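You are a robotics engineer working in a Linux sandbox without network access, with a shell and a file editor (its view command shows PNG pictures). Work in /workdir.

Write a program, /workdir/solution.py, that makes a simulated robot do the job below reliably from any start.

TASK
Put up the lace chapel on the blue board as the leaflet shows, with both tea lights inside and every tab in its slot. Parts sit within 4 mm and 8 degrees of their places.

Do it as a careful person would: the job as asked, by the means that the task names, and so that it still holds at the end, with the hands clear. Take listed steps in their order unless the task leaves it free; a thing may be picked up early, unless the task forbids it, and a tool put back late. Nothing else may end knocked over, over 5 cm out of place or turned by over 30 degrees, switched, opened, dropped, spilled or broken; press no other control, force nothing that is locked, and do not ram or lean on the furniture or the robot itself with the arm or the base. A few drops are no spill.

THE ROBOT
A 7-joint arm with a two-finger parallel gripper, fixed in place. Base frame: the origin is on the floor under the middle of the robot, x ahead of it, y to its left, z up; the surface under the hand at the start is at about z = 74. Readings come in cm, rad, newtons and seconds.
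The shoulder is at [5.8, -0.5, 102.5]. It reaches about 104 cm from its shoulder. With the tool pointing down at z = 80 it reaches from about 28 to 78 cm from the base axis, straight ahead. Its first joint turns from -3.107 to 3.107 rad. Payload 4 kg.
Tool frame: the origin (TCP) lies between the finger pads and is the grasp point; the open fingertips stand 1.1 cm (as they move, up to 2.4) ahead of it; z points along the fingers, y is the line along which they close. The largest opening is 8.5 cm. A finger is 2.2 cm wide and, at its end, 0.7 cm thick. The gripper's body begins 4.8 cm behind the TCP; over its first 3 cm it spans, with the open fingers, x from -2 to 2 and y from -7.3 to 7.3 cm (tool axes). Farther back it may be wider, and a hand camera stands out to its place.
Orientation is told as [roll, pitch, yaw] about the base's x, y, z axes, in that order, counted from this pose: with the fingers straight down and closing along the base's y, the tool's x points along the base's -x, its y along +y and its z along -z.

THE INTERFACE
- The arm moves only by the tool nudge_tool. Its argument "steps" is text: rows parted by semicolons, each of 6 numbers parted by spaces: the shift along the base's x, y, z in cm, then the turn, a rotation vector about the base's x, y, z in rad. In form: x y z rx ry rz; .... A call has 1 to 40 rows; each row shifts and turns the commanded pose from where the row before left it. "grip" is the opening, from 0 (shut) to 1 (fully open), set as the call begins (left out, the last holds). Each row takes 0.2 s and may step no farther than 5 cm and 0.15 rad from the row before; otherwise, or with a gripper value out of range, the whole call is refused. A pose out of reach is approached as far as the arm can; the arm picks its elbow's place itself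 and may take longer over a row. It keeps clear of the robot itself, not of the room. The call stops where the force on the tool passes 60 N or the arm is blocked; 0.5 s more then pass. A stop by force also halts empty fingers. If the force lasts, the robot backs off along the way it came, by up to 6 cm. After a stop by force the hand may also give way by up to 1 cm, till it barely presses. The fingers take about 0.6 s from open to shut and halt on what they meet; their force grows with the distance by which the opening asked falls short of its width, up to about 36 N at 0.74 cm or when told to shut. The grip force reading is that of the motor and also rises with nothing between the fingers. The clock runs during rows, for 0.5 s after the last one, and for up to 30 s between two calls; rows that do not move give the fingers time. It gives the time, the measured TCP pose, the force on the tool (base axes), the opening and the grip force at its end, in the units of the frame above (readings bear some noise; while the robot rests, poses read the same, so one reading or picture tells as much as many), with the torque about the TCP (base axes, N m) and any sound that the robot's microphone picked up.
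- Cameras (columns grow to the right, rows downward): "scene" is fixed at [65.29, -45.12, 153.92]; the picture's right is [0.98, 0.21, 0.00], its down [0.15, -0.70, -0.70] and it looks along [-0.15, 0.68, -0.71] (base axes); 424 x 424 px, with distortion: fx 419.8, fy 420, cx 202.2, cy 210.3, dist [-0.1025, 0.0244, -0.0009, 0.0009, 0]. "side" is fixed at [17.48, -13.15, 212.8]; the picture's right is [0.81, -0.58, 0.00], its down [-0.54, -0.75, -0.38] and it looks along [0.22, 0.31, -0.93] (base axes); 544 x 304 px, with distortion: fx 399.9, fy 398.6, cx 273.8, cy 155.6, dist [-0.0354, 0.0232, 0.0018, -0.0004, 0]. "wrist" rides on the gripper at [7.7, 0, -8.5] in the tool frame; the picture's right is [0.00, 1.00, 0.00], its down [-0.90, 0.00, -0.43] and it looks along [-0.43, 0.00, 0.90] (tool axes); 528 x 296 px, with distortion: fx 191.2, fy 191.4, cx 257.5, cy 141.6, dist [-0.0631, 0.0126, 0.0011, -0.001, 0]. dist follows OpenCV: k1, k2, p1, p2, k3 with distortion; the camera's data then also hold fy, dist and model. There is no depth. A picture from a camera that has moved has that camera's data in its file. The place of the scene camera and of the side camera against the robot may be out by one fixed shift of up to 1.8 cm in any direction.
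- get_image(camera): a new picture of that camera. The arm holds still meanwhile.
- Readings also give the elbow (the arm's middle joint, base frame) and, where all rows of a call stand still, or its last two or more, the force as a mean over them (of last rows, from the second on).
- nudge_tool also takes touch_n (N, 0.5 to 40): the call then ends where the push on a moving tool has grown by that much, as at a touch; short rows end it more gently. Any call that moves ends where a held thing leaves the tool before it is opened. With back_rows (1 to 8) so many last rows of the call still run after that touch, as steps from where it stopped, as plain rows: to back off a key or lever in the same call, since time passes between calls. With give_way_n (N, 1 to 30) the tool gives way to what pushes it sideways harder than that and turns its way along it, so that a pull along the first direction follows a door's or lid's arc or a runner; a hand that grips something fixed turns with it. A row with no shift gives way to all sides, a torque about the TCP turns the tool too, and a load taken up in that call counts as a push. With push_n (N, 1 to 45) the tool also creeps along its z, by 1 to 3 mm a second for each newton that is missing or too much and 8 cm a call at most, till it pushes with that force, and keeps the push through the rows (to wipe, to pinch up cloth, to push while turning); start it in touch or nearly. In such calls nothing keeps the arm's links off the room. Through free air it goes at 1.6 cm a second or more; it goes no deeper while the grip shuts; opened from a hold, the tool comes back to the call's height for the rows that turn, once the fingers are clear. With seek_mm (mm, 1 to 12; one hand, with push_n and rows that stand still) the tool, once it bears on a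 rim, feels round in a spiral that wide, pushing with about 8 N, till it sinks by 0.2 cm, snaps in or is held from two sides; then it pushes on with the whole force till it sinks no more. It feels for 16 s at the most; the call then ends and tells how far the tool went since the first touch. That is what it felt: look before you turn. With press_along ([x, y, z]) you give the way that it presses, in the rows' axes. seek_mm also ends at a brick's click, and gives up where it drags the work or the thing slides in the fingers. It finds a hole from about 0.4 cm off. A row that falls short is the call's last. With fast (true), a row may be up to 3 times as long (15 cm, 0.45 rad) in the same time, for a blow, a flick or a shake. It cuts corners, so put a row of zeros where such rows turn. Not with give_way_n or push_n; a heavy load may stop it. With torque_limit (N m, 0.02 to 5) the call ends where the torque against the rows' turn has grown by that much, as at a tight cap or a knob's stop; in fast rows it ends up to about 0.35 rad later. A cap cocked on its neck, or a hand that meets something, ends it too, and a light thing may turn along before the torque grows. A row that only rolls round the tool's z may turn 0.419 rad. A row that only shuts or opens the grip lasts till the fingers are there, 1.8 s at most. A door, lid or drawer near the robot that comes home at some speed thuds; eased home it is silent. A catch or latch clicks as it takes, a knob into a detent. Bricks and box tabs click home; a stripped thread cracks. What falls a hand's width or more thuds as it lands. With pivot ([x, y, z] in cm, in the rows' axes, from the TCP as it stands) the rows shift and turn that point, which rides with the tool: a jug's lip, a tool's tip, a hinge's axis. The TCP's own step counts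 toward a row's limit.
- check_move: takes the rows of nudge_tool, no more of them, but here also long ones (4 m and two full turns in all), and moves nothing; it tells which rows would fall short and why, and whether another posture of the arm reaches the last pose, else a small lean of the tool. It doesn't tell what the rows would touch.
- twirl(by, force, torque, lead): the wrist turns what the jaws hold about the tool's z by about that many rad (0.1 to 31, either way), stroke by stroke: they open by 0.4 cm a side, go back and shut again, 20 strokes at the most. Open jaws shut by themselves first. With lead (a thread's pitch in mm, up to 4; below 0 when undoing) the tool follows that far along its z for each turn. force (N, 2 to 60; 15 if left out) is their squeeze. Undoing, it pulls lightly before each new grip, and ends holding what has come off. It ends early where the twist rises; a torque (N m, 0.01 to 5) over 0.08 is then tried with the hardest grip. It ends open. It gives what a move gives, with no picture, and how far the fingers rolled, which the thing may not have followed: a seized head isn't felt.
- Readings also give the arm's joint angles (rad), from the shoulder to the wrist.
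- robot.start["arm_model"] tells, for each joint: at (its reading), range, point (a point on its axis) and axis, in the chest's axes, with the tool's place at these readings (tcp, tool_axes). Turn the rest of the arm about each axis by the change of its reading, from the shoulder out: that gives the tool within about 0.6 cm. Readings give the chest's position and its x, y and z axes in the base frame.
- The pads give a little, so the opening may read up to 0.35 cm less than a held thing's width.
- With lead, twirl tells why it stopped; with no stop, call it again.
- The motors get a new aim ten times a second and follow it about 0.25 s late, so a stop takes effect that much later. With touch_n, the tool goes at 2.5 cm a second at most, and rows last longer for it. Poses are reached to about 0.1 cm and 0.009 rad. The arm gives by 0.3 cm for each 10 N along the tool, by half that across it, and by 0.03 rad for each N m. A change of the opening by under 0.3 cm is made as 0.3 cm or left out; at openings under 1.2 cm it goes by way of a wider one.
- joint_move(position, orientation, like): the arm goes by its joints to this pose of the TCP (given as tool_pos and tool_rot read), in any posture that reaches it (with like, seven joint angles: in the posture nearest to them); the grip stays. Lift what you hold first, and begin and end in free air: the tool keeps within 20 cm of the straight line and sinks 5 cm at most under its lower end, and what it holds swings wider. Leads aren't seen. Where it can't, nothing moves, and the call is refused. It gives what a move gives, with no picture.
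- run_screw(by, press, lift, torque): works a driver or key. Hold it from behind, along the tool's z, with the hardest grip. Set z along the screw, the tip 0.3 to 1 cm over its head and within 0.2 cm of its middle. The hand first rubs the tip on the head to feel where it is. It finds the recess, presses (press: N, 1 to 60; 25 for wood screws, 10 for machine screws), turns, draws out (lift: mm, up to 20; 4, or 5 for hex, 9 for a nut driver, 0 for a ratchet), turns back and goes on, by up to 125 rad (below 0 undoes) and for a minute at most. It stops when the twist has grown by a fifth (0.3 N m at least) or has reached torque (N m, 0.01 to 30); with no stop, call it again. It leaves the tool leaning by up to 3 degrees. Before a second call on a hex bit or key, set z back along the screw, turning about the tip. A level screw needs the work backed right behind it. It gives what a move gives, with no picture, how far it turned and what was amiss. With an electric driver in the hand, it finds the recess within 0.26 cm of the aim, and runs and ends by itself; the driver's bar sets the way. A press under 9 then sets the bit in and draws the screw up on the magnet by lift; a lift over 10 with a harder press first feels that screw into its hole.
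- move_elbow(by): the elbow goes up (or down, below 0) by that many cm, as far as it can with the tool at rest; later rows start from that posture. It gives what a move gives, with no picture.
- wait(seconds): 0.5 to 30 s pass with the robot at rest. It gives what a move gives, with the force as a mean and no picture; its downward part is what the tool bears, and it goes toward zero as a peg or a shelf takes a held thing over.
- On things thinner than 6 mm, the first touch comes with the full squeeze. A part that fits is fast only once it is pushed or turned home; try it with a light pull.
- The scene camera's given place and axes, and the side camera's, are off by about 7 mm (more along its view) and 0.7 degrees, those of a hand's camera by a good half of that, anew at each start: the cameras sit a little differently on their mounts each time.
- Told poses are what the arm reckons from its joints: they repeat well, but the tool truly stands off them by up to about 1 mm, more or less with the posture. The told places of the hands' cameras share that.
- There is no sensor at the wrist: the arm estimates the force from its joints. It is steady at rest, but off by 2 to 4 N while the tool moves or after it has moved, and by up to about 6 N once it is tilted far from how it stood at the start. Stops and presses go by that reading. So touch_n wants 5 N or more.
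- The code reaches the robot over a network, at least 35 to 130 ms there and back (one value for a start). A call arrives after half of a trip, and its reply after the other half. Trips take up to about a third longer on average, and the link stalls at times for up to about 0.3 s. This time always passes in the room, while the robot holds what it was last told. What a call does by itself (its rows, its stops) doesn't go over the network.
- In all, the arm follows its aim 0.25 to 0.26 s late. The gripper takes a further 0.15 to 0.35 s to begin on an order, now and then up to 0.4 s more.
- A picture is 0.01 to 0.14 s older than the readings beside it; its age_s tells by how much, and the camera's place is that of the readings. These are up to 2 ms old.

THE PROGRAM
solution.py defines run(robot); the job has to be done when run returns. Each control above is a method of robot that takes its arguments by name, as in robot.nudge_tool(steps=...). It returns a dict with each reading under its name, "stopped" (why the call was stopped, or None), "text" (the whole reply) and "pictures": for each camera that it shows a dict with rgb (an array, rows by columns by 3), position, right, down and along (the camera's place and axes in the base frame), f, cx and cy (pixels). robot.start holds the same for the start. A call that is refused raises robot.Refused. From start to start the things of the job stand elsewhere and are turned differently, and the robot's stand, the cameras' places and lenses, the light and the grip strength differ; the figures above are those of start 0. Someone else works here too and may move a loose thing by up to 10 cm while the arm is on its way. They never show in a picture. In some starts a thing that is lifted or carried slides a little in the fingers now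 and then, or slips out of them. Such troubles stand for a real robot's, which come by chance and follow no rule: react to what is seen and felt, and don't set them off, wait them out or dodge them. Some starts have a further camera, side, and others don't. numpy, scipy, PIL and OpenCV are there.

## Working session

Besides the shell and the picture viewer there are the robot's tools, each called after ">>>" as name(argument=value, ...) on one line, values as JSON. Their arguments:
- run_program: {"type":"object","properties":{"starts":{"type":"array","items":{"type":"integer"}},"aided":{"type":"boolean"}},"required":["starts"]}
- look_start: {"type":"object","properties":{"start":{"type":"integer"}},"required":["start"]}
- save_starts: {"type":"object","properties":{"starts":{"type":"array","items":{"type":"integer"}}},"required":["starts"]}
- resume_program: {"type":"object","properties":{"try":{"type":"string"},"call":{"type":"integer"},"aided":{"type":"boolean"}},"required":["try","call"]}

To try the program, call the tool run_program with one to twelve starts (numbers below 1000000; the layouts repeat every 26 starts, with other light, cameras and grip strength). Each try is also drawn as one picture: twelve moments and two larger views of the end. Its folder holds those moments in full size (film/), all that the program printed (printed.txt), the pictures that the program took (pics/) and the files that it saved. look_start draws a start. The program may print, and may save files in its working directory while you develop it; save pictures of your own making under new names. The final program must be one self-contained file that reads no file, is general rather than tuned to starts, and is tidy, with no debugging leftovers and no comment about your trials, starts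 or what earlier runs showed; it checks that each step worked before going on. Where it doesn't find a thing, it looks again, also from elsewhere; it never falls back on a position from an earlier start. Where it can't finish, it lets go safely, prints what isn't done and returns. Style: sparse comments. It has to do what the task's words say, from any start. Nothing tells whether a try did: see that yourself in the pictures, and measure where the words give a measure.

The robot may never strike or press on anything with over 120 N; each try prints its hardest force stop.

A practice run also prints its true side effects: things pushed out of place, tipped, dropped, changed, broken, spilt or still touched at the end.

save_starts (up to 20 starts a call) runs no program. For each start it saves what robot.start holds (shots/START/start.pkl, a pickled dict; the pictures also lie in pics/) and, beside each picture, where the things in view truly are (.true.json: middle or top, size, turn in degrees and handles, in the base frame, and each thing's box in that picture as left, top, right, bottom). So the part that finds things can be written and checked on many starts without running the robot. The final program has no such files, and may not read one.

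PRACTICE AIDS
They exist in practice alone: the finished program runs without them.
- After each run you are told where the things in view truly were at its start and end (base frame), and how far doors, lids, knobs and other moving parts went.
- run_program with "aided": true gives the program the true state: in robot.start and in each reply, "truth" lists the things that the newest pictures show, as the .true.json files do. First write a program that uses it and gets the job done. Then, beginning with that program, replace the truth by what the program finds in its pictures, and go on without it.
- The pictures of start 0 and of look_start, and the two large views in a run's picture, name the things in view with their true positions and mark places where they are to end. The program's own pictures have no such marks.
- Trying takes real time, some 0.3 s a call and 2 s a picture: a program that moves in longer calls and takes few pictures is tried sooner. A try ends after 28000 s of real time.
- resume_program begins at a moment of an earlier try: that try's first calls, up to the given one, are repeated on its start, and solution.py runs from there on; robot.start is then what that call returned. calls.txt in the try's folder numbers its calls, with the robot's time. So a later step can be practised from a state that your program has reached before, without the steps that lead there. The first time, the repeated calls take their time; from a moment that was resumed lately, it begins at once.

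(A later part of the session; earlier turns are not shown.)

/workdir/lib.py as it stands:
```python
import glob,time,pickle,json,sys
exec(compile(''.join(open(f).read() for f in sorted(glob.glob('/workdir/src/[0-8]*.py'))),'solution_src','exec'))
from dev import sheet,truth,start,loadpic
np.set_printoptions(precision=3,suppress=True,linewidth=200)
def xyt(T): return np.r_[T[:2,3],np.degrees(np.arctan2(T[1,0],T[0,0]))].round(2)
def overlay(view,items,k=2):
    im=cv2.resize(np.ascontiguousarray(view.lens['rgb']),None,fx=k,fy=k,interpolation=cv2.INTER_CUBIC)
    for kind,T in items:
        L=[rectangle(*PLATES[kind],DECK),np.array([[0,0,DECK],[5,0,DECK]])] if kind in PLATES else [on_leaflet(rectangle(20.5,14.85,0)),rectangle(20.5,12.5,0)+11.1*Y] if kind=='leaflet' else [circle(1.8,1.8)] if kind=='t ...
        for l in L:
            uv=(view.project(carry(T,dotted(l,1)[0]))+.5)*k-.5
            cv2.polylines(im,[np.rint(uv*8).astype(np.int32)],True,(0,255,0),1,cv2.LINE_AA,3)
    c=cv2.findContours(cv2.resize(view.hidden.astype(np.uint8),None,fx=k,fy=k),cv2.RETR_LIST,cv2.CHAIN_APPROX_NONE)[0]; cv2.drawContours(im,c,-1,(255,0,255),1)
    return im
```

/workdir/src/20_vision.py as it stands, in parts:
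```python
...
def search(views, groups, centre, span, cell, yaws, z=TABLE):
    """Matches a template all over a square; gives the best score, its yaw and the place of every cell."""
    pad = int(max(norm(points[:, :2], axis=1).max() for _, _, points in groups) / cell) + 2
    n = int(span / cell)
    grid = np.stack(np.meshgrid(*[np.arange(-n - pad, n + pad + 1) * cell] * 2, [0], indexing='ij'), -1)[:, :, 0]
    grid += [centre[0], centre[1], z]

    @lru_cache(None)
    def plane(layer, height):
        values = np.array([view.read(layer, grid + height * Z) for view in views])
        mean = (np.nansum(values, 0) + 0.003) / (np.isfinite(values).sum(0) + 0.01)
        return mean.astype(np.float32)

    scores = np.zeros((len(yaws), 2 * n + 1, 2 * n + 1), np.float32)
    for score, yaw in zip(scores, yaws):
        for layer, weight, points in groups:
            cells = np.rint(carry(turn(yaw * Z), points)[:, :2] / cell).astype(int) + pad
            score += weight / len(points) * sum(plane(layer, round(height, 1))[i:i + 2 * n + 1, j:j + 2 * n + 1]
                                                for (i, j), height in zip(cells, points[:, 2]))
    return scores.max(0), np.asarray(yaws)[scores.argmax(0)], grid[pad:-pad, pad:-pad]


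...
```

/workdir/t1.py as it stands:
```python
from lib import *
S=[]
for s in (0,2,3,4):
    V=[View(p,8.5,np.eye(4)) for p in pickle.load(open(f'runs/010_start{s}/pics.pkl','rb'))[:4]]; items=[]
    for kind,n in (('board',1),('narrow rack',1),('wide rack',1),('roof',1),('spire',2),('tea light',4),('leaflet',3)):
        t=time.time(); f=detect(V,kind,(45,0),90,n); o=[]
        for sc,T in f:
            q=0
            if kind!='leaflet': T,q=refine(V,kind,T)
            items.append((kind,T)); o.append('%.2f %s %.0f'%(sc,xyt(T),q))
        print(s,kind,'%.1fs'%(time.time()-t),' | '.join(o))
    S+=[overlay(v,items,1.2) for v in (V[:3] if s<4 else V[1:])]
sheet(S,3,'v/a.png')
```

View /workdir/v/a.png

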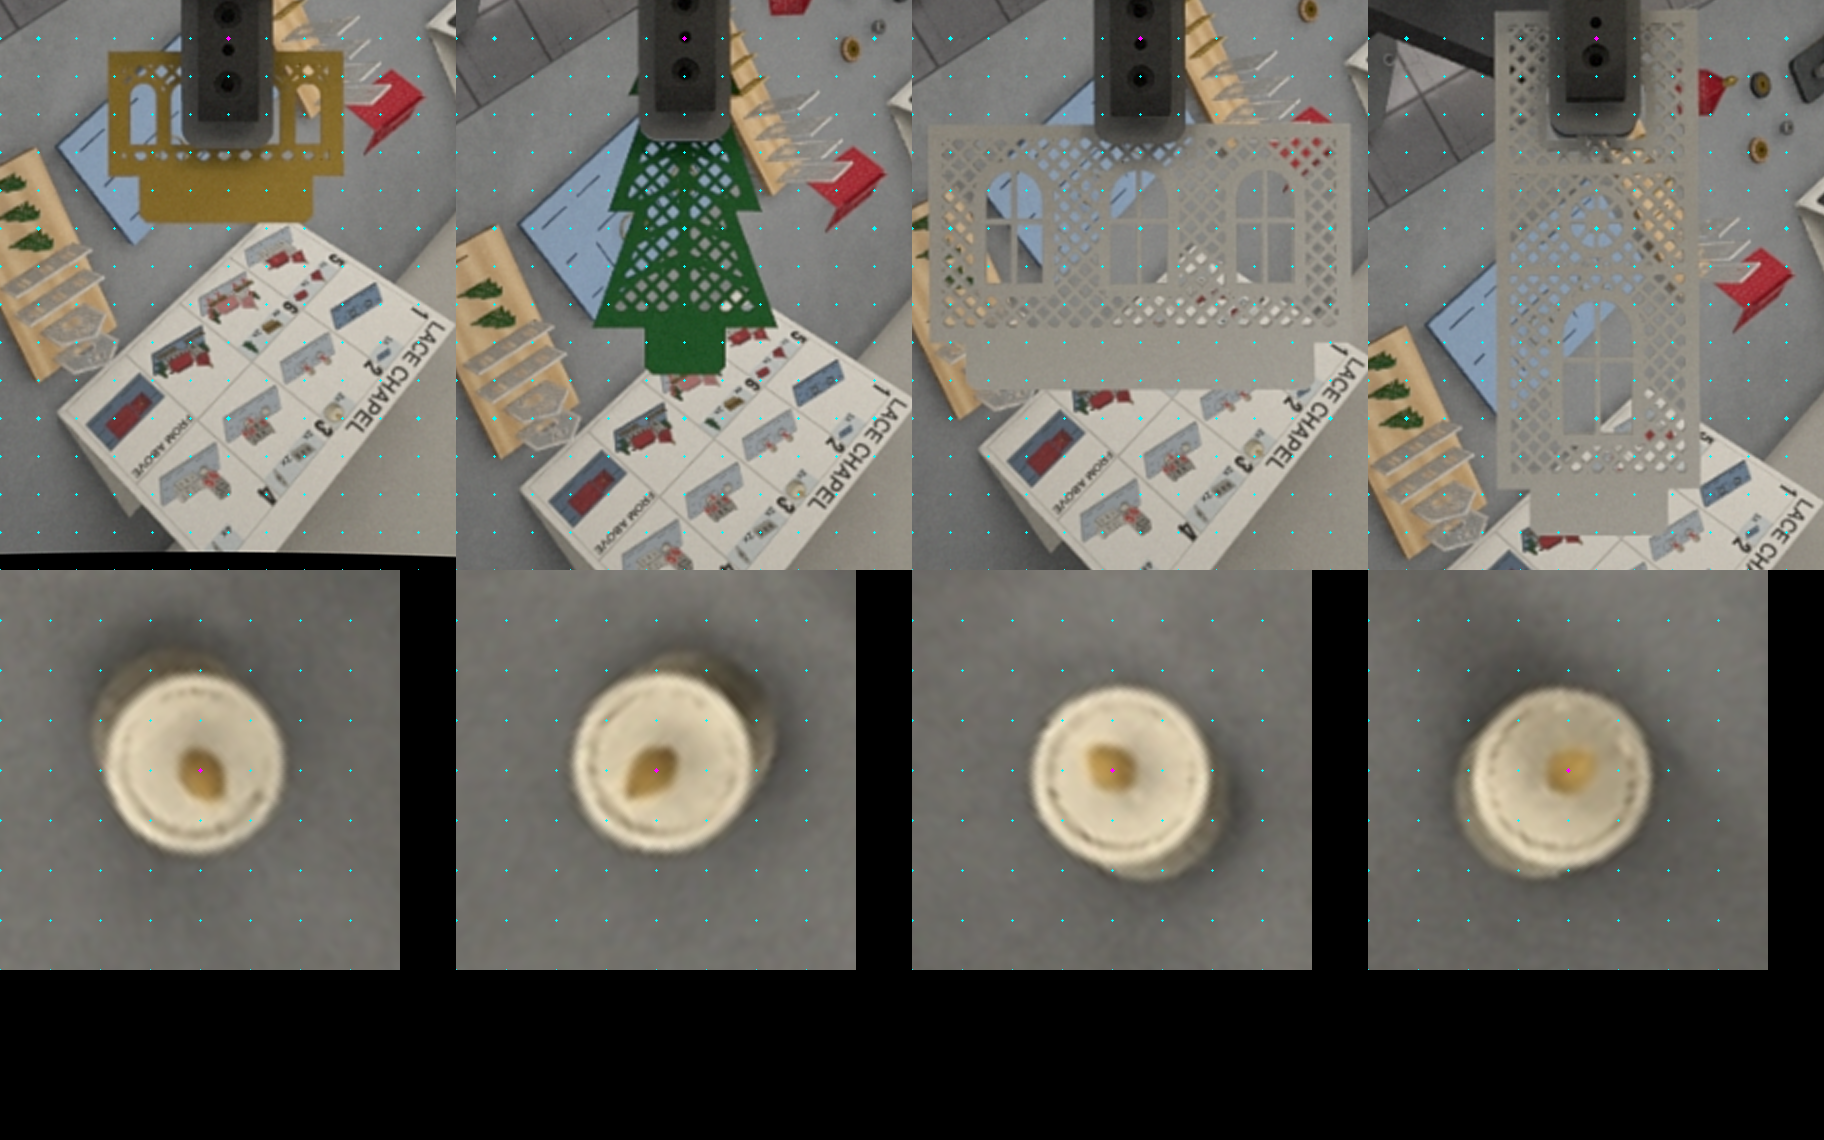

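```bash
cd /workdir && rm -f v/a.png && sed -i 's/\* cell\] \* 2, \[0\], indexing/* cell] * 2, [0.0], indexing/; s/    grid += \[centre\[0\], centre\[1\], z\]/    grid = grid + [centre[0], centre[1], z]/' src/20_vision.py && python3 t1.py
```

```text
0 board 0.2s 0.98 [55.56 22.4  44.13] 44
0 narrow rack 0.3s 0.93 [37.14 41.24 49.24] 15
0 wide rack 0.3s 0.94 [73.68  8.24 70.62] 61
0 roof 0.1s 0.76 [29.04 52.36 68.32] 28
0 spire 0.3s 0.61 [27.18 50.74 69.33] 9 | 0.50 [30.96 56.64 43.2 ] 7
0 tea light 0.3s 0.99 [40.64  6.11  1.15] 23 | 0.88 [83.19 -5.16 -3.44] 28 | 0.77 [ 7.47 89.33 -3.44] 3 | 0.76 [22.66 73.75  2.29] 7
0 leaflet 0.8s 0.60 [ 62.   42.  -44.3] 0 | 0.48 [  9.33  85.   -46.02] 0 | 0.41 [ 42.67  69.   171.31] 0
2 board 0.2s 0.99 [61.6  10.89 57.14] 105
2 narrow rack 0.3s 0.84 [39.71 31.65 44.89] 13
2 wide rack 0.3s 0.84 [74.6  -8.72 40.35] 41
2 roof 0.1s 0.69 [40.88 52.18 34.  ] 25
2 spire 0.3s 0.91 [42.9  17.25 39.92] 24 | 0.56 [44.58 54.62 11.25] 6
2 tea light 0.3s 0.94 [ 79.75 -24.78   0.  ] 30 | 0.94 [ 93.96 -12.44   2.29] 35 | 0.78 [14.87 82.11 -3.44] 5 | 0.77 [29.6  66.94 -1.15] 11
2 leaflet 0.7s 0.54 [ 16.33  78.33 -45.45] 0 | 0.53 [ 78.67  26.67 -36.85] 0 | 0.36 [ 46.    67.   176.47] 0
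3 board 0.2s 0.99 [ 48.76  28.92 114.7 ] 73
3 narrow rack 0.3s 0.92 [33.3  48.63 44.72] 12
3 wide rack 0.3s 0.86 [69.88 12.19 42.17] 25
3 roof 0.1s 0.73 [28.03 61.19 47.97] 22
3 spire 0.2s 0.84 [14.97 54.83 15.95] 21 | 0.58 [26.1  60.56 42.6 ] 6
3 tea light 0.3s 0.94 [75.26 -6.88 -1.15] 25 | 0.93 [79.61  1.92  3.44] 25 | 0.71 [25.85 84.24 -1.15] 7 | 0.68 [110.22  40.45   3.44] 1
3 leaflet 0.7s 0.56 [ 72.33  43.67 -31.12] 0 | 0.28 [104.67  51.33  56.15] 0 | 0.26 [  65.     78.67 -112.48] 0
4 board 0.2s 0.96 [ 50.47 -22.96 176.55] 69
4 narrow rack 0.3s 1.02 [45.39 -4.28  6.99] 22
4 wide rack 0.3s 0.93 [ 46.74 -55.68  20.25] 41
4 roof 0.1s 0.92 [56.81 15.16 11.59] 48
4 spire 0.3s 0.83 [33.62 19.75 71.35] 35 | 0.59 [61.08 14.85 11.7 ] 8
4 tea light 0.3s 0.98 [ 62.84 -41.51   3.44] 26 | 0.90 [ 39.49 -70.44   3.44] 16 | 0.70 [63.58 52.94  3.44] 7 | 0.67 [70.03 -6.21  3.44] 12
4 leaflet 0.7s 0.64 [ 70.33 -25.33 -83.26] 0 | 0.59 [ 62.33  49.33 -90.14] 0 | 0.31 [ 93.    41.33 139.8 ] 0
```

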